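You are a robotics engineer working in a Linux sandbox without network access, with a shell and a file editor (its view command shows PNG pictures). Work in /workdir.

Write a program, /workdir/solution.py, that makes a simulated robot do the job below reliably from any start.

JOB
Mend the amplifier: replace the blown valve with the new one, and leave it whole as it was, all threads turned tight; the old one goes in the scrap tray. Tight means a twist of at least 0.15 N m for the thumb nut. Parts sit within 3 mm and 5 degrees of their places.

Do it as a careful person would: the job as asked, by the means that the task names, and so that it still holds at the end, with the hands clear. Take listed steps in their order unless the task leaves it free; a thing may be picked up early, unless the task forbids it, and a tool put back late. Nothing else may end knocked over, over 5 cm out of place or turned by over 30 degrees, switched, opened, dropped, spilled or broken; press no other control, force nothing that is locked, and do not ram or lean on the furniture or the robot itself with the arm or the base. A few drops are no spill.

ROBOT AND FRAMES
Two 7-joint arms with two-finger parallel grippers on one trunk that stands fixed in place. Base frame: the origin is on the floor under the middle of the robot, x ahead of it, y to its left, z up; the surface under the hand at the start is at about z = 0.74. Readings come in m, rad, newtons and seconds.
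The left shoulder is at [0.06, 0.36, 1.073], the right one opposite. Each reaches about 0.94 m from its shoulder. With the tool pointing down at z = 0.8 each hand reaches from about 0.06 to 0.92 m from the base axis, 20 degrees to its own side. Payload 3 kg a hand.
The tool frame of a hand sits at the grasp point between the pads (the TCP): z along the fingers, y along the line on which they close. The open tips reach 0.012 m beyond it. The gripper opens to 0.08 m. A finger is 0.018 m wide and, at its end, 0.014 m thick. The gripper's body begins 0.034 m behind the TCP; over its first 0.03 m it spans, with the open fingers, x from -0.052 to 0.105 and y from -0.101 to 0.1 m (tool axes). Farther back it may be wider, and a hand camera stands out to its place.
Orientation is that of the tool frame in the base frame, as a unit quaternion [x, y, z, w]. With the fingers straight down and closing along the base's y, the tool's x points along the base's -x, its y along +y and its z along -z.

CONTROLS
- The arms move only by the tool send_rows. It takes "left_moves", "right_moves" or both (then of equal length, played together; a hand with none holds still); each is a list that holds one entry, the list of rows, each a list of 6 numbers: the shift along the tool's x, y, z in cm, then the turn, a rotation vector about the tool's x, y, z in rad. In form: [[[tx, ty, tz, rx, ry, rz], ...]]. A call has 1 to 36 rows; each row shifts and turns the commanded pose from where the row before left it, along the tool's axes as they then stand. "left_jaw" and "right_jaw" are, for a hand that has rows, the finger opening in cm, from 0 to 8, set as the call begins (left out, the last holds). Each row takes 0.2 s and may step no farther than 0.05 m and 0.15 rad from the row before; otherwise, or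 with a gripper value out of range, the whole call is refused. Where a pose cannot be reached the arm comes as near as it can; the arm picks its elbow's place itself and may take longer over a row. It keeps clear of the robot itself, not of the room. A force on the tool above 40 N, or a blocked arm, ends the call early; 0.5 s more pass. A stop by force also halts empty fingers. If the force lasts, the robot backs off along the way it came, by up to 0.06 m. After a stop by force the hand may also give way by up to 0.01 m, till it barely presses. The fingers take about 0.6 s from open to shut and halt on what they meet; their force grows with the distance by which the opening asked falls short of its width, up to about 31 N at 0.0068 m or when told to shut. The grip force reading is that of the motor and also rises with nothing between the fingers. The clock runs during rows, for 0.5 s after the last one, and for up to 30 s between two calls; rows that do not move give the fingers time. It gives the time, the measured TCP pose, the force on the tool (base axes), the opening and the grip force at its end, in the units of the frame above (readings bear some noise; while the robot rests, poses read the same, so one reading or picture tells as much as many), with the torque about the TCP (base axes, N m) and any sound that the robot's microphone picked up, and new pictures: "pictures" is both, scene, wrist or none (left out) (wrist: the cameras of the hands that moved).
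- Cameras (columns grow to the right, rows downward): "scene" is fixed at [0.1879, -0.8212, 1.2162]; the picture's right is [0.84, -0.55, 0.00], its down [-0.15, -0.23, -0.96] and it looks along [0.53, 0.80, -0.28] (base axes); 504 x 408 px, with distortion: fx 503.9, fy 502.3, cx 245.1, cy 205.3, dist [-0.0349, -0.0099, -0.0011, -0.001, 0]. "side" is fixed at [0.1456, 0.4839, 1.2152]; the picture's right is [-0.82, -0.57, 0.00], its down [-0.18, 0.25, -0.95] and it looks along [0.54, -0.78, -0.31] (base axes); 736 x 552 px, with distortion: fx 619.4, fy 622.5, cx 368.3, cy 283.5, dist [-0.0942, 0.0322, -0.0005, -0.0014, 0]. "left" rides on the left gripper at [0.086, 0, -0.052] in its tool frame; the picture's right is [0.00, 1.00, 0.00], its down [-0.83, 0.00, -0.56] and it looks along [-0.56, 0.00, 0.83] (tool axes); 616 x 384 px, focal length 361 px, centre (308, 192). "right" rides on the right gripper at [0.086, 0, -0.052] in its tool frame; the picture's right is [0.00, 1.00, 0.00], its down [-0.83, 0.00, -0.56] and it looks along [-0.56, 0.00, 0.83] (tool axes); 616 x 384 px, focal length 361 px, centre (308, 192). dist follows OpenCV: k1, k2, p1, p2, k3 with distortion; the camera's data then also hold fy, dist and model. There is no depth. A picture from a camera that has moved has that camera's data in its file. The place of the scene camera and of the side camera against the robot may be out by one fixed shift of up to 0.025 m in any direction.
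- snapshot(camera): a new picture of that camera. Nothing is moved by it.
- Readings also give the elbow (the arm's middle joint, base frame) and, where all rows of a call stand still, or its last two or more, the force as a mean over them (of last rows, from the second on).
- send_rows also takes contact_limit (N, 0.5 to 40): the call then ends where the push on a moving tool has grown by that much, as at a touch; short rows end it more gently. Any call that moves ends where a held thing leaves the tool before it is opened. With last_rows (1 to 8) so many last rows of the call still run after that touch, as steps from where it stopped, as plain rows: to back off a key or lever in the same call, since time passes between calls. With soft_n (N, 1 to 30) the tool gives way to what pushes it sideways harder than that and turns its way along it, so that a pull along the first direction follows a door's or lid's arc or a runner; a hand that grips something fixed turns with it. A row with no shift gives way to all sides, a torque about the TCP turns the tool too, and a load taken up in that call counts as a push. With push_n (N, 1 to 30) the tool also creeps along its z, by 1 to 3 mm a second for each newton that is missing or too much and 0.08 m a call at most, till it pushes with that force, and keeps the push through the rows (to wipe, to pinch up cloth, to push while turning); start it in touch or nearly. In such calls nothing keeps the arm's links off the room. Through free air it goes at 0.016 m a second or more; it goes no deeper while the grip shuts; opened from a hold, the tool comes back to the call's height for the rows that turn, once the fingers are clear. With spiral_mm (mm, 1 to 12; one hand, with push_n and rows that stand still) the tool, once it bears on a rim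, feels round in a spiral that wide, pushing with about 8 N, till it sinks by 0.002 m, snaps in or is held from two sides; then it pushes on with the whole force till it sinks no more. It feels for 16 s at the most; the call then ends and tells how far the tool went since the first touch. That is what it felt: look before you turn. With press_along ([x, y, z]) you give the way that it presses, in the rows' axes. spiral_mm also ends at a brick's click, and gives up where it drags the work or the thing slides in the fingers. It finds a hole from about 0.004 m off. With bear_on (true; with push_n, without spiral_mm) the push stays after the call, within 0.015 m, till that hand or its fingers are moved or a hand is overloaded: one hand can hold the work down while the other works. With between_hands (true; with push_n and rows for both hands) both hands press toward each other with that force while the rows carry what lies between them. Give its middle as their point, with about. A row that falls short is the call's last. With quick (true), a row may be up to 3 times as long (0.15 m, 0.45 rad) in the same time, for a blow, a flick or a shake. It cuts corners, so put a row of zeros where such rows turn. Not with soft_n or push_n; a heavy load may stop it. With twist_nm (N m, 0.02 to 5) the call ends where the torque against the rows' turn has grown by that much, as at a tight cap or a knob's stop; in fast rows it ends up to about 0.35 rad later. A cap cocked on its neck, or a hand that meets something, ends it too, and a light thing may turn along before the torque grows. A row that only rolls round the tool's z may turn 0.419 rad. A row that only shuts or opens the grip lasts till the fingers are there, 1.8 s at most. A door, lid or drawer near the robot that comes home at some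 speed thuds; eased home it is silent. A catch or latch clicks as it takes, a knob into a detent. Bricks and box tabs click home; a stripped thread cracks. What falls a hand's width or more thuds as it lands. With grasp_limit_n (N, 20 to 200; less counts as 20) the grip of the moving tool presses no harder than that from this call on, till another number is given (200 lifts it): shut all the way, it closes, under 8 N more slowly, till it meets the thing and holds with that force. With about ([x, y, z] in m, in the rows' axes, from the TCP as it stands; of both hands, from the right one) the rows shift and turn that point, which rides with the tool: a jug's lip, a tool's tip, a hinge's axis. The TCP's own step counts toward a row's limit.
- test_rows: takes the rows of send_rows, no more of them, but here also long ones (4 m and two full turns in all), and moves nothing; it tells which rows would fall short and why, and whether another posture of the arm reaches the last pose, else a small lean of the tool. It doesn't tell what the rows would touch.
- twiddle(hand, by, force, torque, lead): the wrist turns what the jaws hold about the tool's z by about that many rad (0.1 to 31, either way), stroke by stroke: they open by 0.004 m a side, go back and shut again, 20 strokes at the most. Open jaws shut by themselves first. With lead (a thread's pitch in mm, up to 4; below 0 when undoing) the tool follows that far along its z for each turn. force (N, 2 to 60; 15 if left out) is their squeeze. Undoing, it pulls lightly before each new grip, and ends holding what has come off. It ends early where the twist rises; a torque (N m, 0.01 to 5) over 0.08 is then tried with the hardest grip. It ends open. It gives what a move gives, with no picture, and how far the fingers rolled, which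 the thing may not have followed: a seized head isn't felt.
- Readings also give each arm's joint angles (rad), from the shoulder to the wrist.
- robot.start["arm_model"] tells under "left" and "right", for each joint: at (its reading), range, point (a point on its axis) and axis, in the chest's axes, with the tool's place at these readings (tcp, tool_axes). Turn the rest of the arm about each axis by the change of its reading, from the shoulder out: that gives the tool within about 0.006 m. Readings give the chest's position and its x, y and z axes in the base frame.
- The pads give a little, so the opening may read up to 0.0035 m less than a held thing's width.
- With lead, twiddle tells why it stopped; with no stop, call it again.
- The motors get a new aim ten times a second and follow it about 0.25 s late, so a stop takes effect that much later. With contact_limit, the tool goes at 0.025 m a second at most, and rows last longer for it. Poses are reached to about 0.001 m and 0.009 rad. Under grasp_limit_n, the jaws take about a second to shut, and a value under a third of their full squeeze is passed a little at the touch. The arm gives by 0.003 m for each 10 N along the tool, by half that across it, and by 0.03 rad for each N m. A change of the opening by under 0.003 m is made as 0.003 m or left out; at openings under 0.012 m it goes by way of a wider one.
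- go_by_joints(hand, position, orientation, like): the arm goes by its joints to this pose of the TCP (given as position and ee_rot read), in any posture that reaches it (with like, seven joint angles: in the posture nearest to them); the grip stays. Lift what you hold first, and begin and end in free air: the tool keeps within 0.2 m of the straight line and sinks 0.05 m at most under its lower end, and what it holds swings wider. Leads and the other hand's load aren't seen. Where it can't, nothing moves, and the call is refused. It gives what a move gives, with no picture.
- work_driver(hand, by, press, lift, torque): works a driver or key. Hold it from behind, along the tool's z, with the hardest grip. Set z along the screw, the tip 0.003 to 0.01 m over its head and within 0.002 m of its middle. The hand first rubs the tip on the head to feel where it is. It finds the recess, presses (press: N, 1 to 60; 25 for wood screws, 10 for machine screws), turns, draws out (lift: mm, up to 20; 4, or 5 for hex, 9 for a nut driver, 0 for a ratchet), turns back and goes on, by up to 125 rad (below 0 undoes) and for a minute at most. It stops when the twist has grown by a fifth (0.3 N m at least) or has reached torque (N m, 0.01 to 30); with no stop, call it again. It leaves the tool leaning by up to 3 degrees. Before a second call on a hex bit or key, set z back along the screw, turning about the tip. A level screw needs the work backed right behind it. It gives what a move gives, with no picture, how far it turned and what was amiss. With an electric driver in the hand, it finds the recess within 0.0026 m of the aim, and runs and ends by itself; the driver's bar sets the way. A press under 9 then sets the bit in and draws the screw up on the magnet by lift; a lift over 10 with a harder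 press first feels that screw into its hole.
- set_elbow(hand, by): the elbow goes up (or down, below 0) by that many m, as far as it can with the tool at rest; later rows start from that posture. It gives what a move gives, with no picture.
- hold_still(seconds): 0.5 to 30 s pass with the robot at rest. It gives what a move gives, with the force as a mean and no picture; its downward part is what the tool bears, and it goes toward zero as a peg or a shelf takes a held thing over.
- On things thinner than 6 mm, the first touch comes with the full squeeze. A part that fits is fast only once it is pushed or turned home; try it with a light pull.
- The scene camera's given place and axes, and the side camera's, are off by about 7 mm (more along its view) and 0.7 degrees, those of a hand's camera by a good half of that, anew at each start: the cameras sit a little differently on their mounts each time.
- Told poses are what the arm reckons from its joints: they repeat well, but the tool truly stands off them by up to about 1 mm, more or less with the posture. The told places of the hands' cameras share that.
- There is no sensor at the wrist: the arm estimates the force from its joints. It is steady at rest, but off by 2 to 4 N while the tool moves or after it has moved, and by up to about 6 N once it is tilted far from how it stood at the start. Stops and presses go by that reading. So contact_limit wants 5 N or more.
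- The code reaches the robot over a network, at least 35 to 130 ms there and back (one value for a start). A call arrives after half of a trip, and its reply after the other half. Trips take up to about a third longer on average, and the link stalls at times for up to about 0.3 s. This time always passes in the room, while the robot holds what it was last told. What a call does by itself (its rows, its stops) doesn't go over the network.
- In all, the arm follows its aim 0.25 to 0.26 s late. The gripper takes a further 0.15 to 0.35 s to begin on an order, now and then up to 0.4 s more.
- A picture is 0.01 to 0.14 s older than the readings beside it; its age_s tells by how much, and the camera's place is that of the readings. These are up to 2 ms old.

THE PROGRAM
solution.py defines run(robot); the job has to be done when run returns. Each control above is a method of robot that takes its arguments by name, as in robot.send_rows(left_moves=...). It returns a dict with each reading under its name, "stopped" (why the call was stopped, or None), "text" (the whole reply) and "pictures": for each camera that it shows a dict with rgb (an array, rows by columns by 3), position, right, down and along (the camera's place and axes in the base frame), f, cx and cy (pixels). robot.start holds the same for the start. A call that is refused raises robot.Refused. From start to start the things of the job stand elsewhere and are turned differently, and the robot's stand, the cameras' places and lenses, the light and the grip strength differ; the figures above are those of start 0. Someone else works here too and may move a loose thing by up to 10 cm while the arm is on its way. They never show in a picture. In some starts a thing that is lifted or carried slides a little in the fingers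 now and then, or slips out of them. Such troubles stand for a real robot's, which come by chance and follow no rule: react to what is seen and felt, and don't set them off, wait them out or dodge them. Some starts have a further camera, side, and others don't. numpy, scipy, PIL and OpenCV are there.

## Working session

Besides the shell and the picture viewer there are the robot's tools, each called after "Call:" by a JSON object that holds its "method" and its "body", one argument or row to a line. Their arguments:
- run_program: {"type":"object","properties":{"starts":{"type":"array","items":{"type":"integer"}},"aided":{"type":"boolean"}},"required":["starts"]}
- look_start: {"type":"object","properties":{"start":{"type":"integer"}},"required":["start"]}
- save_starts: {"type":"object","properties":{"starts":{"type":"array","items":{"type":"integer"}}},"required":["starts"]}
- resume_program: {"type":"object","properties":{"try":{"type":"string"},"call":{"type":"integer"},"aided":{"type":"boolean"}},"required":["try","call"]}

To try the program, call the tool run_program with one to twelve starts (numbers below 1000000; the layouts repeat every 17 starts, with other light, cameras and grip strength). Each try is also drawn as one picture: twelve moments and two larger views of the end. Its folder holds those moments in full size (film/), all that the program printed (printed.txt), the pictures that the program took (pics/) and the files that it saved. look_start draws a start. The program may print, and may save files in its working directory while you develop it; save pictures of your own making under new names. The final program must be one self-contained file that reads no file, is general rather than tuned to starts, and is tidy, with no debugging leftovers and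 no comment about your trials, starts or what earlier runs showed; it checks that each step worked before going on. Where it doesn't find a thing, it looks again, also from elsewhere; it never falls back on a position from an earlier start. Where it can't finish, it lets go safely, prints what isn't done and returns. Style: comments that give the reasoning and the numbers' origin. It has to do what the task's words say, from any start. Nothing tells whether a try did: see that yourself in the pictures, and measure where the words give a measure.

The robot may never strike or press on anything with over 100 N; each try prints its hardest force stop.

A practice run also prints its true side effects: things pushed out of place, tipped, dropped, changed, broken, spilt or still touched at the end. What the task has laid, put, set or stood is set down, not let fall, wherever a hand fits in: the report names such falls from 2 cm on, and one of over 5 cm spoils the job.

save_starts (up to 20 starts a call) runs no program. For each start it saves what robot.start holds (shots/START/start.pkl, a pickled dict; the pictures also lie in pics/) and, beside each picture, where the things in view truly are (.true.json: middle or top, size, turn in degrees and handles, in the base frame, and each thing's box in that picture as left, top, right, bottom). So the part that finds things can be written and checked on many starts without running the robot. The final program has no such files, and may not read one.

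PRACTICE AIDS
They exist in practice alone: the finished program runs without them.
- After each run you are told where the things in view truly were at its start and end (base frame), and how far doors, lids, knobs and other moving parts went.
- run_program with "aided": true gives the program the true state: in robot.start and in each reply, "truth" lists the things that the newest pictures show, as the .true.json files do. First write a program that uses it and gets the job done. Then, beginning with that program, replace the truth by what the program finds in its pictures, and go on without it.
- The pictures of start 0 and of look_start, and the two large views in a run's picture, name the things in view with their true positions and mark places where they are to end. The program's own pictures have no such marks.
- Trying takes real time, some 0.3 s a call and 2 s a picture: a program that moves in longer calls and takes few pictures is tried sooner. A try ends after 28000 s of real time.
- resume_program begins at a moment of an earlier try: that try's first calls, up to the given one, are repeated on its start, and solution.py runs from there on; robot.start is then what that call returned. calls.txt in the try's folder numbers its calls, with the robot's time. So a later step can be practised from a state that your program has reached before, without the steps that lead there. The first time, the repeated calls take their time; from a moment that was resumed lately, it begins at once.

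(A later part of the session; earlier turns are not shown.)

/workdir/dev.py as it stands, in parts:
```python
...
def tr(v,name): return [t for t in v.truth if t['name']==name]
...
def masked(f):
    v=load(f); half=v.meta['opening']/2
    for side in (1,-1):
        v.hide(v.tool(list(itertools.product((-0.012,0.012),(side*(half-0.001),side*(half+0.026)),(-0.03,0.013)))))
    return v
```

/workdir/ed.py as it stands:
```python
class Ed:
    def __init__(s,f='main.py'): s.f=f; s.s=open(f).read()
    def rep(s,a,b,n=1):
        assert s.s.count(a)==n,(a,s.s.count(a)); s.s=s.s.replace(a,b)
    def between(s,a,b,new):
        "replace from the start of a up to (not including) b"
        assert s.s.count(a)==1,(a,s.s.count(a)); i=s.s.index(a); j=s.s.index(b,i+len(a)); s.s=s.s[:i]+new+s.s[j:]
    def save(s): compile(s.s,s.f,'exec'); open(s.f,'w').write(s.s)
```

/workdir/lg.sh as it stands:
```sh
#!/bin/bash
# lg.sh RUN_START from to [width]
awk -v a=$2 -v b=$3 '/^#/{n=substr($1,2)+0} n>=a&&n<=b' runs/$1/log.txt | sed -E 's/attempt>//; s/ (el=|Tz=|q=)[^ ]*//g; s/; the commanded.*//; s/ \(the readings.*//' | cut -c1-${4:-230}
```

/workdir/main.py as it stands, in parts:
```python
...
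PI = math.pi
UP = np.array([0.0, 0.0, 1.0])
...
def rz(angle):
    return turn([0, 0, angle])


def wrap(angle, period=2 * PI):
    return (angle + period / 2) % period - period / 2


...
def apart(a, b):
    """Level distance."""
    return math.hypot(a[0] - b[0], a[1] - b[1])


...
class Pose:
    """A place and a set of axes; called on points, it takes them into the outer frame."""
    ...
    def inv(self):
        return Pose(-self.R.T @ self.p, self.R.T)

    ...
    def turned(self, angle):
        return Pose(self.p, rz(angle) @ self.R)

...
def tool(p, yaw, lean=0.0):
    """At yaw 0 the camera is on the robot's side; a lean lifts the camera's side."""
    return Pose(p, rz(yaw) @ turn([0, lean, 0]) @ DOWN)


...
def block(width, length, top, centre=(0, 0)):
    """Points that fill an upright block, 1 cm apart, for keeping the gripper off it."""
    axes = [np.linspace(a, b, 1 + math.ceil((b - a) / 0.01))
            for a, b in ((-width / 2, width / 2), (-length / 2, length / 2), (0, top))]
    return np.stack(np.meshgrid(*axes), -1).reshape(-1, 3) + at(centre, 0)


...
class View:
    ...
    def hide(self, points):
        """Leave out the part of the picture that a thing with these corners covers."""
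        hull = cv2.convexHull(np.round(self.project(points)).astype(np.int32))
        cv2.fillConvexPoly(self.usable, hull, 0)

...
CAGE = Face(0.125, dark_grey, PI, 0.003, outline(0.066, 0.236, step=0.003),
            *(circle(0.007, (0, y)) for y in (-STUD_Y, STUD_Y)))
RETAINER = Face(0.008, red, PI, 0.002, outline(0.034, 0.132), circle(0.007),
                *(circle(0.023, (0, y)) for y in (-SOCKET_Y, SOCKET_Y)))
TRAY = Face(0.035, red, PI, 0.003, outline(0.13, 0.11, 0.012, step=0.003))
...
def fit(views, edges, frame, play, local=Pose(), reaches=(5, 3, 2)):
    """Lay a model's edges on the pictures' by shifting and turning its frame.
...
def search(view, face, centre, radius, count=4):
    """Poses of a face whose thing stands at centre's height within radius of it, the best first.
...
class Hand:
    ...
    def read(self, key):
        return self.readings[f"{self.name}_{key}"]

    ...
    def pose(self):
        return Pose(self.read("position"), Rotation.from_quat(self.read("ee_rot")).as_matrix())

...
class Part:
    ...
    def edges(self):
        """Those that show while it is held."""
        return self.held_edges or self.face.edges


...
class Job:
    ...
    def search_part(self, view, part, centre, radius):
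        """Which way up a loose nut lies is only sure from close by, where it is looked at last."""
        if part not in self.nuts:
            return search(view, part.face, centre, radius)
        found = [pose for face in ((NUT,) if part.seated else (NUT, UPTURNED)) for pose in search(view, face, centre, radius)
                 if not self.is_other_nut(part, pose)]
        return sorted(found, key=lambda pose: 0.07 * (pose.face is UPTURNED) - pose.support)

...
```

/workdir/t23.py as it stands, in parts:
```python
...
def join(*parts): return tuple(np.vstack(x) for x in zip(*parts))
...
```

```bash
cd /workdir; ./lg.sh 030_start100 498 530 200; grep -E "none; truth" runs/02[0-9]_*/log.txt runs/030*/log.txt | cut -c1-200 | head -40
```

```text
#498 t=752 PIC p059_left_views-watch.pkl
    MARK new valve at [0.7065, 0.0102, 0.8375] yaw -0.1 tilt 0.0 ERR [0.5, 0.2, 0.5] yaw -0.1 truetilt 0
    STEP 10 put the retainer back after call 498
#500 t=754 l put_back>take>fetch>locate>views>watch>travel>rise>move  p=[0.6696, 0.0103, 1.0125] yaw=-0.002 q7=0.44 F=[0.4, 0.4, 0.1] o=0.0801 g=0.0 
#501 t=756 l put_back>take>fetch>locate>views>watch>travel>swing position=[0.43067732117519375, 0.4487019494137288, 1.012] orientation=[0.38060502822848274, 0.9247376992894774, 0.0, 0.0] like=[-0.2348
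#502 t=757 l put_back>take>fetch>locate>views>watch>travel>move jaw=8.0 p=[0.4304, 0.4483, 0.9724] yaw=-0.780 q7=-0.66 F=[2.8, 1.1, 1.1] o=0.0801 g=0.1 
#503 t=758 l put_back>take>fetch>locate>views>watch>travel>move jaw=8.0 p=[0.4304, 0.4486, 0.9703] yaw=-0.781 q7=-0.66 F=[1.0, 1.5, 0.9] o=0.0801 g=0.0 
#504 t=758 PIC p060_left_views-watch.pkl
    SIGHT retainer at [0.5002, 0.3795, 0.744] yaw 44.9 tilt 0.0 ERR [0.2, -0.5, 0.0] yaw -0.1 truetilt 0
#505 t=759 l put_back>take>fetch>travel>rise>move  p=[0.4309, 0.4482, 1.0119] yaw=-0.781 q7=-0.64 F=[-0.2, 1.5, -0.2] o=0.0801 g=0.0 
#506 t=762 l put_back>take>fetch>travel>swing position=[0.5002448492490307, 0.3795321097881878, 1.012] orientation=[0.38309385929632467, 0.9237094212843385, 0.0, 0.0] like=[-0.04433739400705005, 0.2, 
#507 t=763 l put_back>take>fetch>travel>move jaw=5.4 p=[0.4987, 0.3798, 0.9728] yaw=-0.788 q7=-0.83 F=[1.1, 1.0, 0.5] o=0.054 g=0.1 
#508 t=771 l put_back>take>fetch>travel>lower contact_limit=10 p=[0.4997, 0.3801, 0.7879] yaw=-0.788 q7=-0.84 F=[1.2, 0.4, 0.3] o=0.054 g=0.1 
#509 t=772 l put_back>take>fetch>travel>move jaw=5.4 p=[0.4997, 0.3801, 0.7881] yaw=-0.788 q7=-0.84 F=[1.2, 0.3, 0.2] o=0.054 g=0.1 
#510 t=772 PIC p061_left_take-fetch.pkl
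    SIGHT retainer none; truth [([0.445, 0.38, 0.744], 0)]
#512 t=774 l put_back>take>fetch>locate>views>watch>travel>rise>move  p=[0.4989, 0.3794, 1.0123] yaw=-0.788 q7=-0.83 F=[1.3, -0.6, -0.6] o=0.054 g=0.1 
#513 t=776 l put_back>take>fetch>locate>views>watch>travel>swing position=[0.4312931872051836, 0.4486064172699482, 1.012] orientation=[0.38309385929632467, 0.9237094212843386, 0.0, 0.0] like=[-0.23426
#514 t=778 l put_back>take>fetch>locate>views>watch>travel>move jaw=8.0 p=[0.4312, 0.4484, 0.9725] yaw=-0.786 q7=-0.66 F=[0.2, 0.0, 1.4] o=0.0801 g=0.0 
#515 t=779 l put_back>take>fetch>locate>views>watch>travel>move jaw=8.0 p=[0.4314, 0.4485, 0.9703] yaw=-0.786 q7=-0.66 F=[0.6, -0.4, 1.4] o=0.0801 g=0.2 
#516 t=779 PIC p062_left_views-watch.pkl
    SIGHT retainer at [0.4668, 0.3581, 0.744] yaw 44.2 tilt 0.0 ERR [21.8, -21.9, 0.0] yaw 0.2 truetilt 0
#517 t=780 l put_back>take>fetch>travel>rise>move  p=[0.4308, 0.4486, 1.0122] yaw=-0.786 q7=-0.66 F=[0.7, 1.1, -0.2] o=0.0801 g=0.0 
#518 t=782 l put_back>take>fetch>travel>swing position=[0.466775511368718, 0.35805991921028096, 1.012] orientation=[0.38886907865422404, 0.9212930259513609, 0.0, 0.0] like=[0.0047693777652756154, 0.2,
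#519 t=783 l put_back>take>fetch>travel>move jaw=5.4 p=[0.4662, 0.3584, 0.972] yaw=-0.806 q7=-0.80 F=[1.2, 0.8, -0.3] o=0.054 g=0.0 
#520 t=792 l put_back>take>fetch>travel>lower contact_limit=10 p=[0.4673, 0.3575, 0.788] yaw=-0.795 q7=-0.80 F=[0.6, 0.5, 0.8] o=0.054 g=0.0 
#521 t=792 l put_back>take>fetch>travel>move jaw=5.4 p=[0.4665, 0.3583, 0.7868] yaw=-0.795 q7=-0.80 F=[1.2, 1.5, 0.6] o=0.054 g=0.1 
#522 t=792 PIC p063_left_take-fetch.pkl
    SIGHT retainer at [0.4669, 0.3577, 0.744] yaw 44.4 tilt 0.0 ERR [21.9, -22.3, 0.0] yaw 0.4 truetilt 0
#523 t=794 l put_back>take>fetch>close_on>move jaw=5.4 p=[0.4671, 0.3569, 0.7871] yaw=-0.797 q7=-0.80 F=[1.0, 0.9, 0.4] o=0.054 g=0.0 
#524 t=794 l put_back>take>fetch>close_on>move  p=[0.4666, 0.3582, 0.788] yaw=-0.795 q7=-0.80 F=[1.5, 0.7, 0.0] o=0.054 g=0.1 
#525 t=795 l put_back>take>fetch>close_on>move  p=[0.4675, 0.3576, 0.7869] yaw=-0.795 q7=-0.80 F=[1.3, 0.0, -0.4] o=0.054 g=0.1 
#526 t=796 l put_back>take>fetch>close_on>move  p=[0.4663, 0.3575, 0.7874] yaw=-0.801 q7=-0.80 F=[1.7, -1.1, 0.5] o=0.054 g=0.1 
#527 t=798 l put_back>take>fetch>close_on>lower contact_limit=8 p=[0.4664, 0.3572, 0.7526] yaw=-0.801 q7=-0.80 F=[1.0, 1.4, -0.1] o=0.054 g=0.0 
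#528 t=799 l put_back>take>fetch>close_on>grip jaw=0 p=[0.4664, 0.3573, 0.7526] yaw=-0.801 q7=-0.80 F=[1.2, 1.5, -0.2] o=0.0333 g=42.9 
#529 t=799 PIC p064_left_lift-note_hold.pkl
    HOLD retainer at [0.4661, 0.3571, 0.744] yaw 43.6 tilt 0.0 ERR [22.1, -22.9, 0.0] yaw -0.4 truetilt 0 sup0 0.43
#530 t=802 l put_back>take>fetch>lift  p=[0.4667, 0.3579, 0.768] yaw=-0.801 q7=-0.80 F=[-1.7, 1.0, -1.3] o=0.0333 g=43.4 
runs/021_start1/log.txt:    SIGHT cage none; truth [([0.657, 0.005, 0.864], 0)]
runs/021_start1/log.txt:    SIGHT cage none; truth [([0.657, 0.005, 0.864], 0)]
runs/021_start1/log.txt:    SIGHT scrap tray none; truth [([0.511, 0.093, 0.757], 0)]
runs/021_start1/log.txt:    SIGHT scrap tray none; truth [([0.511, 0.093, 0.757], 0)]
runs/021_start1/log.txt:    SIGHT scrap tray none; truth [([0.511, 0.093, 0.757], 0)]
runs/021_start1/log.txt:    SIGHT scrap tray none; truth [([0.511, 0.093, 0.757], 0)]
runs/021_start1/log.txt:    SIGHT scrap tray none; truth [([0.511, 0.093, 0.757], 0)]
runs/021_start1/log.txt:    SIGHT scrap tray none; truth [([0.511, 0.093, 0.757], 0)]
runs/021_start1/log.txt:    SIGHT scrap tray none; truth [([0.511, 0.093, 0.757], 0)]
runs/021_start3/log.txt:    SIGHT scrap tray none; truth [([0.621, -0.216, 0.757], 0)]
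runs/021_start3/log.txt:    SIGHT scrap tray none; truth [([0.621, -0.216, 0.757], 0)]
runs/021_start3/log.txt:    SIGHT scrap tray none; truth [([0.621, -0.216, 0.757], 0)]
runs/021_start3/log.txt:    SIGHT scrap tray none; truth [([0.621, -0.216, 0.757], 0)]
runs/021_start3/log.txt:    SIGHT scrap tray none; truth [([0.621, -0.216, 0.757], 0)]
runs/021_start3/log.txt:    SIGHT scrap tray none; truth [([0.621, -0.216, 0.757], 0)]
runs/021_start3/log.txt:    SIGHT scrap tray none; truth [([0.621, -0.216, 0.757], 0)]
runs/021_start7/log.txt:    SIGHT scrap tray none; truth [([0.516, 0.008, 0.757], 0)]
runs/021_start7/log.txt:    SIGHT scrap tray none; truth [([0.516, 0.008, 0.757], 0)]
runs/021_start7/log.txt:    SIGHT scrap tray none; truth [([0.516, 0.008, 0.757], 0)]
runs/021_start7/log.txt:    SIGHT scrap tray none; truth [([0.516, 0.008, 0.757], 0)]
runs/021_start7/log.txt:    SIGHT scrap tray none; truth [([0.516, 0.008, 0.757], 0)]
runs/021_start7/log.txt:    SIGHT scrap tray none; truth [([0.516, 0.008, 0.757], 0)]
runs/021_start7/log.txt:    SIGHT scrap tray none; truth [([0.516, 0.008, 0.757], 0)]
runs/022_start1/log.txt:    SIGHT right cage nut none; truth [([0.656, 0.005, 0.895], 0), ([0.469, 0.302, 0.747], 0), ([0.206, 0.845, 0.013], 90)]
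runs/022_start1/log.txt:    SIGHT right cage nut none; truth [([0.656, 0.005, 0.895], 0), ([0.469, 0.302, 0.747], 0), ([0.206, 0.845, 0.013], 90)]
runs/022_start1/log.txt:    SIGHT right cage nut none; truth [([0.656, 0.005, 0.895], 0), ([0.469, 0.302, 0.747], 0), ([0.206, 0.845, 0.013], 90)]
runs/022_start1/log.txt:    SIGHT right cage nut none; truth [([0.656, 0.005, 0.895], 0), ([0.469, 0.302, 0.747], 0), ([0.206, 0.845, 0.013], 90)]
runs/022_start1/log.txt:    SIGHT right cage nut none; truth [([0.656, 0.005, 0.895], 0), ([0.469, 0.302, 0.747], 0), ([0.206, 0.845, 0.013], 90)]
runs/022_start1/log.txt:    SIGHT right cage nut none; truth [([0.656, 0.005, 0.895], 0), ([0.469, 0.302, 0.747], 0), ([0.206, 0.845, 0.013], 90)]
runs/022_start1/log.txt:    SIGHT right cage nut none; truth [([0.656, 0.005, 0.895], 0), ([0.469, 0.302, 0.747], 0), ([0.206, 0.845, 0.013], 90)]
runs/022_start1/log.txt:    SIGHT right cage nut none; truth [([0.656, 0.005, 0.895], 0), ([0.469, 0.302, 0.747], 0), ([0.206, 0.845, 0.013], 90)]
runs/022_start1/log.txt:    SIGHT right cage nut none; truth [([0.656, 0.005, 0.895], 0), ([0.469, 0.302, 0.747], 0), ([0.206, 0.845, 0.013], 90)]
runs/022_start1/log.txt:    SIGHT right cage nut none; truth [([0.656, 0.005, 0.895], 0), ([0.469, 0.302, 0.747], 0), ([0.206, 0.845, 0.013], 90)]
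runs/022_start1/log.txt:    SIGHT right cage nut none; truth [([0.656, 0.005, 0.895], 0), ([0.469, 0.302, 0.747], 0), ([0.206, 0.845, 0.013], 90)]
runs/022_start1/log.txt:    SIGHT right cage nut none; truth [([0.656, 0.005, 0.895], 0), ([0.469, 0.302, 0.747], 0), ([0.206, 0.845, 0.013], 90)]
runs/022_start1/log.txt:    SIGHT right cage nut none; truth [([0.656, 0.005, 0.895], 0), ([0.469, 0.302, 0.747], 0), ([0.206, 0.845, 0.013], 90)]
runs/022_start1/log.txt:    SIGHT right cage nut none; truth [([0.656, 0.005, 0.895], 0), ([0.469, 0.302, 0.747], 0), ([0.206, 0.845, 0.013], 90)]
runs/022_start1/log.txt:    SIGHT right cage nut none; truth [([0.656, 0.005, 0.895], 0), ([0.469, 0.302, 0.747], 0), ([0.206, 0.845, 0.013], 90)]
runs/022_start1/log.txt:    SIGHT right cage nut none; truth [([0.656, 0.005, 0.895], 0), ([0.469, 0.302, 0.747], 0), ([0.206, 0.845, 0.013], 90)]
runs/022_start1/log.txt:    SIGHT right cage nut none; truth [([0.656, 0.005, 0.895], 0), ([0.469, 0.302, 0.747], 0), ([0.206, 0.845, 0.013], 90)]
```

```bash
cd /workdir; cat > t32.py <<'E'
from dev import *
import re,sys,time
def pics(run,pat):
    L=open(f'runs/{run}/log.txt').read().split('\n'); out=[]
    for i,l in enumerate(L):
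        if re.search(pat,l):
            j=i
            while ' PIC ' not in L[j]: j-=1
            out.append((f'runs/{run}/'+L[j].split()[-1],l))
    return out
if __name__=='__main__':
  for name,face,tn,hz in (('retainer',RETAINER,'valve retainer',.004),('cage',CAGE,'valve cage',.0745)):
    for s in range(100,112):
        for f,l in pics(f'030_start{s}',f'SIGHT {name} (at|none)'):
            v=masked(f); T=tr(v,tn)
            if not T: print('no truth',f); continue
            t=T[0]; true=Pose(np.array(t['centre'])-hz*UP,rz(math.radians(t['yaw']+90)))
            sup=[];off=[]
            for d in (-.06,-.04,-.03,-.02,-.01,-.005,0,.005,.01,.02,.03,.04,.06):
                p=fit([v],face.edges,true@Pose((0,d,0)),(0.002,0.002,0,0,0,0.02),reaches=(8,5,3,2)); sup.append(p.support); off.append(true.inv()(p.p)[1]*1e3)
            S=search(v,face,true.p,0.012+face.radius)
            print(name[:3],s,f.split('_')[-1][:12].ljust(12),' '.join(f'{x*100:3.0f}' for x in sup),'|',' '.join(f'{x:3.0f}' for x in off[4:9]),'|',[(round(apart(p.p,true.p)*1e3),round(float(p.score),2),round(float(p.support),2)) for p in S])
E
python3 t32.py
```

```text
ret 100 down.pkl      46  46  52  53  59  96  96  64  60  57  62  57  55 | -11  -0  -0   4  10 | [(0, 0.82, 0.96)]
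ret 100 views-watch.  48  49  52  56  65  98  98  82  65  59  54  53  41 | -11  -1  -1   0   4 | [(1, 0.85, 0.98)]
ret 100 take-fetch.p  46  51  56  60  64  64  94  69  69  64  59  57  42 | -11  -4   0   5   9 | [(1, 0.67, 0.94)]
ret 100 views-watch.  44  48  53  54  61  99  99  99  71  58  55  52  44 | -11   0   0   0   2 | [(0, 0.82, 0.99)]
ret 100 take-fetch.p  40  45  48  53  60  92  93  66  67  64  64  60  51 | -10   0   0   3   9 | [(0, 0.68, 0.92)]
ret 100 down.pkl      38  44  50  58  62  96  97  69  66  67  63  58  45 | -11  -0  -0   3   8 | [(0, 0.68, 0.97)]
ret 100 views-watch.  38  49  54  58  62  99  99  99  70  56  58  55  44 | -10  -0  -0  -0   6 | [(0, 0.84, 0.99)]
ret 100 take-fetch.p  49  50  54  53  59  96  97  65  62  59  59  58  57 | -11  -0  -0   4  10 | [(1, 0.78, 0.97)]
ret 101 down.pkl      55  57  58  55  61  61  94  94  56  57  51  48  45 | -10  -4   0   0  10 | [(1, 0.65, 0.94)]
ret 101 views-watch.  39  52  55  60  69  98  98  98  61  59  59  51  40 |  -4  -0  -0  -0  11 | [(1, 0.73, 0.98)]
ret 101 take-fetch.p  55  55  58  58  58  61  96  96  58  57  57  53  51 | -11  -5   1   1  11 | [(1, 0.71, 0.96)]
ret 102 down.pkl      55  60  64  63  62  60  97  97  56  50  45  43  39 | -10  -3   1   1  11 | [(1, 0.79, 0.97)]
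ret 102 views-watch.  37  49  52  60  69  99  99  99  60  54  46  49  32 |  -3   0   0   0  12 | [(0, 0.82, 0.99)]
ret 102 take-fetch.p  54  60  59  61  64  58  94  94  55  50  48  47  47 | -10  -4   1   1  11 | [(1, 0.79, 0.93)]
ret 102 views-watch.  38  49  52  59  62  98  98  98  61  51  47  50  34 |  -3   1   1   1  12 | [(1, 0.82, 0.98)]
ret 102 take-fetch.p  55  59  64  61  66  59  97  98  55  50  48  47  46 | -10  -4   1   1  11 | [(1, 0.78, 0.97)]
ret 103 down.pkl      48  50  53  54  59  99  99  57  62  60  63  62  54 | -11  -2  -2   5   9 | [(2, 0.73, 0.99)]
ret 103 views-watch.  50  56  61  56 100 100 100 100  66  60  53  49  43 |  -2  -2  -2  -2   7 | [(2, 0.8, 1.0)]
ret 103 take-fetch.p  52  52  51  53  58  96  96  57  62  58  62  56  55 | -11  -2  -2   5  10 | [(2, 0.71, 0.96)]
ret 104 down.pkl      41  43  45  49  55  96  96  62  65  60  64  60  55 | -11  -1  -1   3  10 | [(1, 0.75, 0.96)]
ret 104 views-watch.  38  46  51  51  62  98  98  67  71  59  53  50  37 | -11  -1  -0   2   5 | [(1, 0.82, 0.98)]
ret 104 take-fetch.p  47  49  48  48  54  95  95  61  64  60  62  60  55 | -11  -0  -0   4  10 | [(1, 0.73, 0.95)]
ret 105 down.pkl      54  57  60  55  61  61  94  54  54  56  50  46  43 | -11  -4  -1   6  11 | [(1, 0.75, 0.87)]
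ret 105 views-watch.  18  30  29  34  55  57  63  59  34  32  40  38  34 |  -1  -1  -1  -1  10 | [(1, 0.81, 0.96)]
ret 105 take-fetch.p  51  53  55  53  58  90  96  54  57  55  54  51  49 | -12  -1  -1   7   9 | [(1, 0.76, 0.98)]
ret 106 down.pkl      55  60  63  60  64  58  97  97  58  54  48  49  42 |  -9  -6   1   1  11 | [(1, 0.65, 0.97)]
ret 106 views-watch.  36  51  52  55  69 100 100 100  63  59  54  51  44 |  -5   1   1   1  14 | [(1, 0.77, 1.0)]
ret 106 take-fetch.p  54  58  60  59  62  61  96  92  58  57  56  57  54 | -10  -4   0   1  10 | [(1, 0.66, 0.96)]
ret 107 down.pkl      43  44  56  56  56  96  96  58  62  58  60  58  54 | -10  -0  -0   4  10 | [(1, 0.76, 0.96)]
ret 107 views-watch.  41  54  55  58  61  98  98  98  71  56  52  50  38 | -10   0   0   0   3 | [(0, 0.79, 0.98)]
ret 107 take-fetch.p  49  51  49  47  53  90  93  57  60  57  58  57  50 | -11  -0  -0   4  10 | [(0, 0.76, 0.92)]
ret 108 down.pkl      42  44  49  51  56  59  91  59  63  57  60  56  53 | -10  -3  -0   4  10 | [(0, 0.74, 0.91)]
ret 108 views-watch.  34  49  50  56  62  97  96  90  68  57  54  54  40 | -10   0   0   0   3 | [(1, 0.79, 0.96)]
ret 108 take-fetch.p  53  50  54  52  59  90  91  61  60  57  59  55  55 | -10  -0  -0   4  11 | [(0, 0.75, 0.91)]
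ret 109 down.pkl      51  55  56  52  55  54  88  89  53  52  45  44  33 |  -9  -3   1   1  13 | [(1, 0.65, 0.89)]
ret 109 views-watch.  33  50  52  53  64  97  97  97  53  59  56  52  43 |  -6   0   1   1  15 | [(1, 0.79, 0.97)]
ret 109 take-fetch.p  52  55  58  54  60  58  91  90  56  47  49  44  43 | -10  -3   1   1  12 | [(1, 0.67, 0.91)]
ret 110 down.pkl      51  53  57  54  59  63  97  96  54  49  47  43  43 | -10  -2  -1  -1  10 | [(1, 0.76, 0.97)]
ret 110 views-watch.  37  48  52  55  87  98  99  99  60  52  51  45  34 |  -1  -1  -1  -1   9 | [(1, 0.78, 0.98)]
ret 110 take-fetch.p  51  54  54  55  59  63  94  91  54  52  54  47  51 | -11  -3  -1  -1  10 | [(1, 0.74, 0.93)]
ret 111 down.pkl      51  56  61  54  59  58  97  96  55  57  47  47  39 | -10  -4   1   1  11 | [(1, 0.72, 0.97)]
ret 111 views-watch.  35  49  51  58  68  98  98  98  60  58  55  45  45 |  -3   0   0   0  11 | [(0, 0.8, 0.98)]
ret 111 take-fetch.p  52  52  54  54  55  58  96  96  60  54  54  51  49 | -11  -4   1   1  11 | [(1, 0.7, 0.96)]
ret 111 views-watch.  34  49  51  55  67  98  98  98  62  58  57  46  45 |  -3  -0  -0   0  11 | [(1, 0.82, 0.98)]
ret 111 take-fetch.p  53  52  54  54  56  57  95  95  60  55  55  53  49 | -11  -4   1   1  11 | [(1, 0.69, 0.95)]
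cag 100 down.pkl      60  70  72  74  73  98  99  99  71  72  74  75  71 |  -4  -1  -1  -1   8 | [(1, 0.49, 0.99)]
cag 100 views-watch.  58  63  67  71  82  92  97  98  78  80  74  71  71 |  -5   1   1   1   6 | [(1, 0.75, 0.98), (129, 0.36, 0.62)]
cag 100 take-fetch.p  64  72  74  76 100  99  99  98  76  76  74  75  76 |  -1  -1  -1  -0   7 | [(1, 0.5, 0.99)]
cag 101 down.pkl      71  71  71  72  70  99  98  98  73  73  69  70  62 | -12   2   2   2   9 | [(2, 0.48, 0.98)]
cag 101 views-watch.  71  69  66  80  77  94  95  95  97  77  70  64  57 |  -7   1   1   1   1 | [(1, 0.72, 0.95), (130, 0.35, 0.6)]
cag 101 take-fetch.p  73  74  75  76  75  99  99  99  99  75  72  72  62 | -12   2   2   2   2 | [(2, 0.49, 0.99)]
cag 102 down.pkl      67  65  66  65  91  91  92  94  65  66  63  65  57 |  -0   0   0   0  13 | [(0, 0.5, 0.94)]
cag 102 views-watch.  72  70  73  77  77  95  95  95  95  69  67  60  54 |  -7  -0  -0  -0   0 | [(0, 0.77, 0.95)]
cag 102 take-fetch.p  71  70  69  68  93  93  94  94  96  69  66  66  59 |   1   1   1   1   1 | [(1, 0.5, 0.94)]
cag 103 down.pkl      63  72  73  76  73  99  99  99  71  71  71  71  70 | -15  -2  -1  -1  10 | [(2, 0.35, 0.99)]
cag 103 views-watch.  57  63  67  73  93  98  97  97  77  79  72  72  71 |  -1  -0  -1  -0  13 | [(1, 0.72, 0.98), (130, 0.3, 0.61)]
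cag 103 take-fetch.p  67  73  73  75 100 100 100 100  73  73  71  74  75 |  -1  -1  -1  -1  10 | [(2, 0.34, 1.0)]
cag 104 down.pkl      61  66  65  68  85  88  88  88  63  61  65  64  61 |  -3  -2  -2  -2  12 | [(2, 0.41, 0.88)]
cag 104 views-watch.  62  68  68  74  93  92  92  93  75  76  72  70  74 |  -1  -1  -1  -0   6 | [(1, 0.75, 0.92), (130, 0.4, 0.65)]
cag 104 take-fetch.p  65  68  70  71  89  88  88  87  66  63  65  67  65 |  -2  -2  -2  -2  11 | [(2, 0.42, 0.89)]
cag 105 down.pkl      70  71  71  71  69  99  99  99  99  72  68  70  61 |  -8   1   1   1   1 | [(1, 0.52, 0.99)]
cag 105 views-watch.  69  67  70  77  76  93  94  93  67  74  74  58  59 |  -5  -1  -1  -1  13 | [(2, 0.65, 0.93), (131, 0.41, 0.56), (132, 0.31, 0.61)]
cag 105 take-fetch.p  70  72  70  72  73 100 100 100 100  73  65  71  61 | -13   1   1   1   1 | [(1, 0.52, 1.0)]
cag 106 down.pkl      65  67  67  66  66  95  95  95  78  67  64  65  60 | -12   2   2   2   4 | [(2, 0.5, 0.95)]
cag 106 views-watch.  73  70  72  77  74  95  93  93  94  69  63  60  55 | -11  -0   0   0   1 | [(0, 0.75, 0.93)]
cag 106 take-fetch.p  67  69  69  70  68  97  97  97  70  73  68  69  63 |  -7   0   0   1  14 | [(1, 0.5, 0.97)]
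cag 107 views-watch.  64  66  64  70  74  93  92  91  78  75  72  70  74 |  -7  -0   0   0   6 | [(1, 0.64, 0.92), (131, 0.4, 0.65)]
cag 107 take-fetch.p  59  63  73  74  72  88  90  91  64  64  65  64  65 |  -9  -2  -2  -2   9 | []
cag 107 down.pkl      59  66  64  68  66  96  95  95  66  68  66  68  64 | -14  -1  -1  -0   7 | [(1, 0.48, 0.95)]
cag 107 views-watch.  54  60  64  68  97  98  97  97  75  76  72  69  72 |   0   1   1   1  12 | [(1, 0.77, 0.97), (126, 0.37, 0.63)]
cag 107 take-fetch.p  61  68  67  71  69  96  96  96  69  69  69  69  70 | -14  -1  -1  -0   7 | [(1, 0.49, 0.96)]
cag 108 down.pkl      62  70  69  72  79  96  96  96  73  73  71  72  69 |  -5  -1  -1  -1   7 | [(1, 0.5, 0.67)]
cag 108 views-watch.  58  62  66  70  75  93  93  93  78  79  69  73  73 |  -6   0   1   1   8 | [(1, 0.72, 0.93), (128, 0.42, 0.61)]
cag 108 take-fetch.p  64  71  73  75  74  97  98  98  73  76  74  74  74 | -14  -0  -0  -0  11 | [(1, 0.5, 0.59)]
cag 109 down.pkl      63  65  64  64  66  93  93  93  67  70  66  68  60 |  -7   1   1   1  14 | [(1, 0.52, 0.93)]
cag 109 views-watch.  72  70  72  76  77  96  96  96  96  68  63  59  53 |  -8   0   0   0   0 | [(1, 0.76, 0.96), (131, 0.39, 0.61)]
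cag 109 take-fetch.p  65  66  65  67  69  91  91  92  93  69  66  65  59 |  -7   0   0   1   1 | [(1, 0.52, 0.91)]
cag 110 down.pkl      72  74  74  75  73  96  96  98  73  75  72  72  60 |  -7   1   1   1  14 | [(1, 0.5, 0.97)]
cag 110 views-watch.  71  69  69  77  77  97  97  97  99  69  63  60  54 |  -6  -0  -0  -0  -0 | [(1, 0.76, 0.97), (126, 0.37, 0.63)]
cag 110 take-fetch.p  74  75  75  76  74  95  96  97  97  79  74  74  62 | -12   1   1   1   1 | [(1, 0.52, 0.96)]
cag 111 down.pkl      70  72  73  74  99 100 100 100  78  78  73  75  65 |   1   1   1   1   8 | [(1, 0.52, 1.0)]
cag 111 views-watch.  71  70  65  77  74  94  94  94  93  68  63  60  54 |  -7  -0  -0  -0  -0 | [(0, 0.75, 0.94)]
cag 111 take-fetch.p  74  75  75  73  74  99 100 100 100  80  76  78  66 | -12   2   2   2   2 | [(2, 0.52, 1.0)]
```

```bash
cd /workdir; cat > e6.py <<'E'
from ed import Ed
e=Ed()
e.rep('''        found = self.search_part(view, part, was.p, radius)
        if part.face.period:  # a half turn looks the same
            found = [f.turned(wrap(f.yaw - was.yaw, PI) + was.yaw - f.yaw) for f in found]
            # From close by too little of a large thing shows for the search, but enough for its edges.
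            found += [f for f in [fit([view], part.face.edges, was, (0.002, 0.002, 0, 0, 0, 0.02), reaches=(8, 5, 3, 2))]
                      if f.support > 0.4]
        elif found:
            part.face = found[0].face
        return found[0] if found else None
''','''        if part.face.period:
            return search_oblong(view, part.face, was, radius)
        found = self.search_part(view, part, was.p, radius)
        if found:
            part.face = found[0].face
        return found[0] if found else None
''')
e.rep('''def on_front(y, z):''','''def search_oblong(view, face, was, radius):
    """The pose of an oblong face, if its best fit far and wide is within radius of where it was.

    Shifted along its length, three quarters of such an outline still fit. And from close by too
    little of it may show for the search, but enough for its edges.
    """
    found = search(view, face, was.p, radius + face.radius)
    found += [fit([view], face.edges, was @ Pose((0, y, 0)), (0.002, 0.002, 0, 0, 0, 0.02), reaches=(8, 5, 3, 2))
              for y in np.linspace(-0.096, 0.096, 25)]
    best = max(found, key=lambda pose: pose.support - min(2 * apart(pose.p, was.p), 0.08))
    if best.support < 0.4 or apart(best.p, was.p) > radius:
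        return None
    return Pose(best.p, rz(was.yaw + wrap(best.yaw - was.yaw, PI)))  # a half turn looks the same


def on_front(y, z):''')
e.save()
E
python3 e6.py; cat > t33.py <<'E'
from t32 import *
rng=np.random.default_rng(0)
def view(f):
    v=masked(f)
    if v.meta.get('load'):
        v.hide((v.tool@Pose(*v.meta['held']))(block(0.03,0.03,0.092)))
    return v
runs=[f'030_start{s}' for s in range(100,112)]
for name,face,tn,hz in (('scrap tray',TRAY,'scrap tray',.0175),('retainer',RETAINER,'valve retainer',.004),('cage',CAGE,'valve cage',.0745)):
    for run in runs:
        for f,l in pics(run,f'SIGHT {name} (at|none)'):
            v=view(f); T=tr(v,tn)
            if not T: print('no truth',f); continue
            t=T[0]; true=Pose(np.array(t['centre'])-hz*UP,rz(math.radians(t['yaw']+(0 if face is TRAY else 90))))
            m=re.search(r'yaw (\S+) tilt',l)
            if m: true=Pose(true.p,rz(math.radians(float(m[1]))))
            far='watch' in f; radius=0.04 if far else 0.012
            out=[]; t0=time.time()
            for sh in ((0,0),(0,.03),(0,-.06),(.04,.04),(-.05,0),(.01,-.09)):
                p=search_oblong(v,face,true@Pose((*sh,0)),radius)
                out.append('  -  ' if p is None else f'{apart(p.p,true.p)*1e3:5.1f}')
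            if far:
              for sh in ((0,-.06),(.07,.07),(-.1,0)):
                p=search_oblong(v,face,true@Pose((*sh,0)),0.16)
                out.append('  -  ' if p is None else f'{apart(p.p,true.p)*1e3:5.1f}')
            bad=out[0].strip()=='-' or any(o.strip()!='-' and float(o)>3.5 for o in out) or any(o.strip()=='-' for o in out[6:])
            if bad: print(name[:3],run[-3:],f.split('/')[-1][:30].ljust(30),' '.join(out),f'{(time.time()-t0)/len(out):.2f}s')
print('done')
E
time python3 t33.py
```

```text
Still running in the background as job /tmp/bash_jobs.1000/03f239561230 (pid 8014).
```

```bash
cat /tmp/bash_jobs.1000/03f239561230/std*
```

```text
real	10m47.531s
user	10m35.172s
sys	0m0.345s
scr 100 p050_left_views-watch.pkl        0.1   4.7   -     -     -     -     1.1   0.4   0.2 0.48s
scr 101 p040_right_views-watch.pkl       3.0   3.0   -     -     -     -     3.0   4.4   3.3 0.59s
scr 102 p040_right_views-watch.pkl       3.5   0.8   -     -     -     -     1.9   3.6   1.7 0.50s
scr 103 p054_right_views-watch.pkl       1.2   1.2   -     -    48.6   -     1.2   1.2   1.2 0.54s
scr 104 p051_left_scrap_old-lay_in_tra   0.7   -     -     -    48.3   -   0.34s
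scr 105 p040_right_views-watch.pkl       2.0   4.0   -     -     -     -     4.1   4.2   4.6 0.42s
scr 106 p040_right_views-watch.pkl       3.3   1.7   -     -     -     -     4.0   4.0   3.3 0.48s
scr 107 p060_right_views-watch.pkl       1.6   1.4   -     -     -     -     1.3   5.0   5.0 0.42s
scr 107 p061_right_scrap_old-lay_in_tr   1.8   -     -     -    48.1  94.9 0.34s
scr 108 p054_right_views-watch.pkl       0.6   4.1   -     -     -     -     0.7   4.0   4.1 0.43s
scr 108 p055_right_scrap_old-lay_in_tr   -     -    56.3   -     -     -   0.31s
scr 111 p059_right_views-watch.pkl       2.4   0.7   -     -     -     -     3.6   1.7   4.2 0.45s
scr 111 p060_right_scrap_old-lay_in_tr   1.3  36.3   -    52.7   -     -   0.34s
scr 111 p061_right_scrap_old-lay_in_tr   1.1  36.3   -    52.9   -     -   0.33s
scr 111 p062_right_scrap_old-lay_in_tr   -    36.4   -    55.0   -     -   0.33s
scr 111 p063_right_views-watch.pkl       2.2   2.2   -     -     -   122.9   0.5   0.7   0.6 0.42s
done
```

```bash
cd /workdir; cat > e6.py <<'E'
from ed import Ed
e=Ed()
e.between('def search_oblong(','def on_front(y, z):','''def search_oblong(view, face, was, radius, slide):
    """The pose of an oblong face within radius of where it was, or None.

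    Three quarters of a long outline still fit when it is shifted along its length, so places up to
    slide farther off must fit worse. From close by too little may show for the search, but enough
    for the edges.
    """
    found = search(view, face, was.p, radius + slide)
    found += [fit([view], face.edges, was @ Pose((0, y, 0)), (0.002, 0.002, 0, 0, 0, 0.02), reaches=(8, 5, 3, 2))
              for y in np.arange(-slide, slide + 0.004, 0.008)]
    best = max(found, key=lambda pose: pose.support - min(2 * apart(pose.p, was.p), 0.08))
    if best.support < 0.4 or apart(best.p, was.p) > radius:
        return None
    return Pose(best.p, rz(was.yaw + wrap(best.yaw - was.yaw, PI)))  # a half turn looks the same


''')
e.rep("return search_oblong(view, part.face, was, radius)","return search_oblong(view, part.face, was, radius, 0 if part is self.tray else 0.096)")
e.save()
E
python3 e6.py; cat ed.py; grep -n -A18 "^def search_oblong" main.py; sed -i 's/,radius)$/,radius,0 if face is TRAY else .096)/; s/,0.16)$/,0.16,0 if face is TRAY else .096)/' t33.py; sed -i 's/for run in runs:/for run in (runs if face is TRAY else runs[:2]):/' t33.py; time python3 t33.py
```

```text
class Ed:
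    def __init__(s,f='main.py'): s.f=f; s.s=open(f).read()
    def rep(s,a,b,n=1):
        assert s.s.count(a)==n,(a,s.s.count(a)); s.s=s.s.replace(a,b)
    def between(s,a,b,new):
        "replace from the start of a up to (not including) b"
        assert s.s.count(a)==1,(a,s.s.count(a)); i=s.s.index(a); j=s.s.index(b,i+len(a)); s.s=s.s[:i]+new+s.s[j:]
    def save(s): compile(s.s,s.f,'exec'); open(s.f,'w').write(s.s)
369:def search_oblong(view, face, was, radius, slide):
370-    """The pose of an oblong face within radius of where it was, or None.
371-
372-    Three quarters of a long outline still fit when it is shifted along its length, so places up to
373-    slide farther off must fit worse. From close by too little may show for the search, but enough
374-    for the edges.
375-    """
376-    found = search(view, face, was.p, radius + slide)
377-    found += [fit([view], face.edges, was @ Pose((0, y, 0)), (0.002, 0.002, 0, 0, 0, 0.02), reaches=(8, 5, 3, 2))
378-              for y in np.arange(-slide, slide + 0.004, 0.008)]
379-    best = max(found, key=lambda pose: pose.support - min(2 * apart(pose.p, was.p), 0.08))
380-    if best.support < 0.4 or apart(best.p, was.p) > radius:
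381-        return None
382-    return Pose(best.p, rz(was.yaw + wrap(best.yaw - was.yaw, PI)))  # a half turn looks the same
383-
384-
385-def on_front(y, z):
386-    """A grid of points on the amplifier's front, which bears a dark red panel in a pale frame."""
387-    return np.array([(FRONT, a, b) for a in y for b in z])
scr 100 p047_left_views-watch.pkl        1.2   1.1   -     -     -    93.8   1.1   1.5   1.0 0.23s
scr 100 p050_left_views-watch.pkl        0.1   4.7   -     -    48.2   -     1.1   0.4   0.2 0.23s
scr 100 p052_left_views-watch.pkl        0.6   0.5   -     -     -    83.0   0.5   0.6   0.5 0.23s
scr 101 p037_right_views-watch.pkl       0.2   0.2   -     -    16.4  96.1   0.3   2.6   0.8 0.23s
scr 101 p040_right_views-watch.pkl       3.0   3.0  26.3  21.7   -     -     3.0   4.4   3.3 0.24s
scr 101 p042_right_views-watch.pkl       2.0   0.7  26.7   -     -     -     0.7   0.7   0.7 0.24s
scr 102 p037_right_views-watch.pkl       1.1   1.2   -     -    12.0  95.3   2.2   1.2   1.1 0.24s
scr 102 p040_right_views-watch.pkl       3.5   0.8   -    18.1   -     -     1.6   3.6   1.7 0.24s
scr 102 p042_right_views-watch.pkl       0.7   1.8  25.4   -     -     -     2.0   2.9   1.8 0.23s
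scr 103 p051_left_views-watch.pkl        1.2   1.0   -     -     -    93.1   2.0   1.0   1.9 0.23s
scr 103 p054_right_views-watch.pkl       1.2   1.2  24.6   -    48.6   -     1.2   1.2   1.2 0.23s
scr 103 p056_left_views-watch.pkl        1.6   1.9  22.0   -     -     -     1.3   1.0   1.1 0.22s
scr 104 p047_left_views-watch.pkl        2.2   2.2   -     -    46.6   -     2.2   2.2   2.2 0.23s
scr 104 p050_left_views-watch.pkl        0.2   0.4   -     -    18.7   -     0.3   0.5   2.0 0.24s
scr 104 p051_left_scrap_old-lay_in_tra   0.7   -     -     -    48.3   -   0.18s
scr 104 p052_left_views-watch.pkl        0.8   0.8  23.6   -     -     -     0.8   0.9   0.8 0.25s
scr 105 p040_right_views-watch.pkl       4.4   2.4   -     -     -     -     2.7   4.2   4.6 0.24s
scr 105 p042_right_views-watch.pkl       1.0   2.1   -     -    10.8   -     0.9   1.0   3.1 0.24s
scr 106 p040_right_views-watch.pkl       3.3   1.7   -     -    20.5   -     4.0   4.0   3.3 0.24s
scr 106 p042_right_views-watch.pkl       1.2   1.2   -     -    10.4   -     1.2   1.2   1.2 0.24s
scr 107 p057_left_views-watch.pkl        2.5   2.5   -     -    18.2  95.5   2.5   0.4   2.5 0.23s
scr 107 p060_right_views-watch.pkl       1.5   5.0   -     -     -    95.8   4.7   5.0   5.0 0.23s
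scr 107 p061_right_scrap_old-lay_in_tr   1.8   -     -     -    48.1   -   0.18s
scr 108 p051_left_views-watch.pkl        0.7   0.7  57.1   -    18.0   -     0.7   0.7   0.7 0.23s
scr 108 p054_right_views-watch.pkl       0.6   4.1  58.8   -     -     -     4.1   4.0   4.1 0.24s
scr 108 p055_right_scrap_old-lay_in_tr   1.8   -    56.3   -    49.2   -   0.16s
scr 108 p056_left_views-watch.pkl        1.6   3.0   -     -    48.7   -     1.8   1.6   3.0 0.23s
scr 109 p050_right_views-watch.pkl       3.2   3.9   -     -    49.5   -     1.4   1.3   3.1 0.23s
scr 110 p037_right_views-watch.pkl       2.9   2.9   -     -    15.8   -     2.8   0.8   2.9 0.23s
scr 110 p042_right_views-watch.pkl       2.2   2.2  24.8   -    50.3   -     2.2   2.2   2.2 0.23s
scr 111 p056_right_views-watch.pkl       0.5   0.5   -    25.1  15.0  97.3   0.5   0.7   0.7 0.25s
scr 111 p059_right_views-watch.pkl       2.3   2.2  27.0   -     -     -     3.6   1.7   4.2 0.23s
scr 111 p060_right_scrap_old-lay_in_tr   1.3  31.5   -    52.7   -     -   0.16s
scr 111 p061_right_scrap_old-lay_in_tr   1.1  31.5   -    52.9   -     -   0.16s
scr 111 p062_right_scrap_old-lay_in_tr   0.9  31.7   -    55.0   -     -   0.16s
done
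real	3m16.609s
user	3m16.481s
sys	0m0.132s
```

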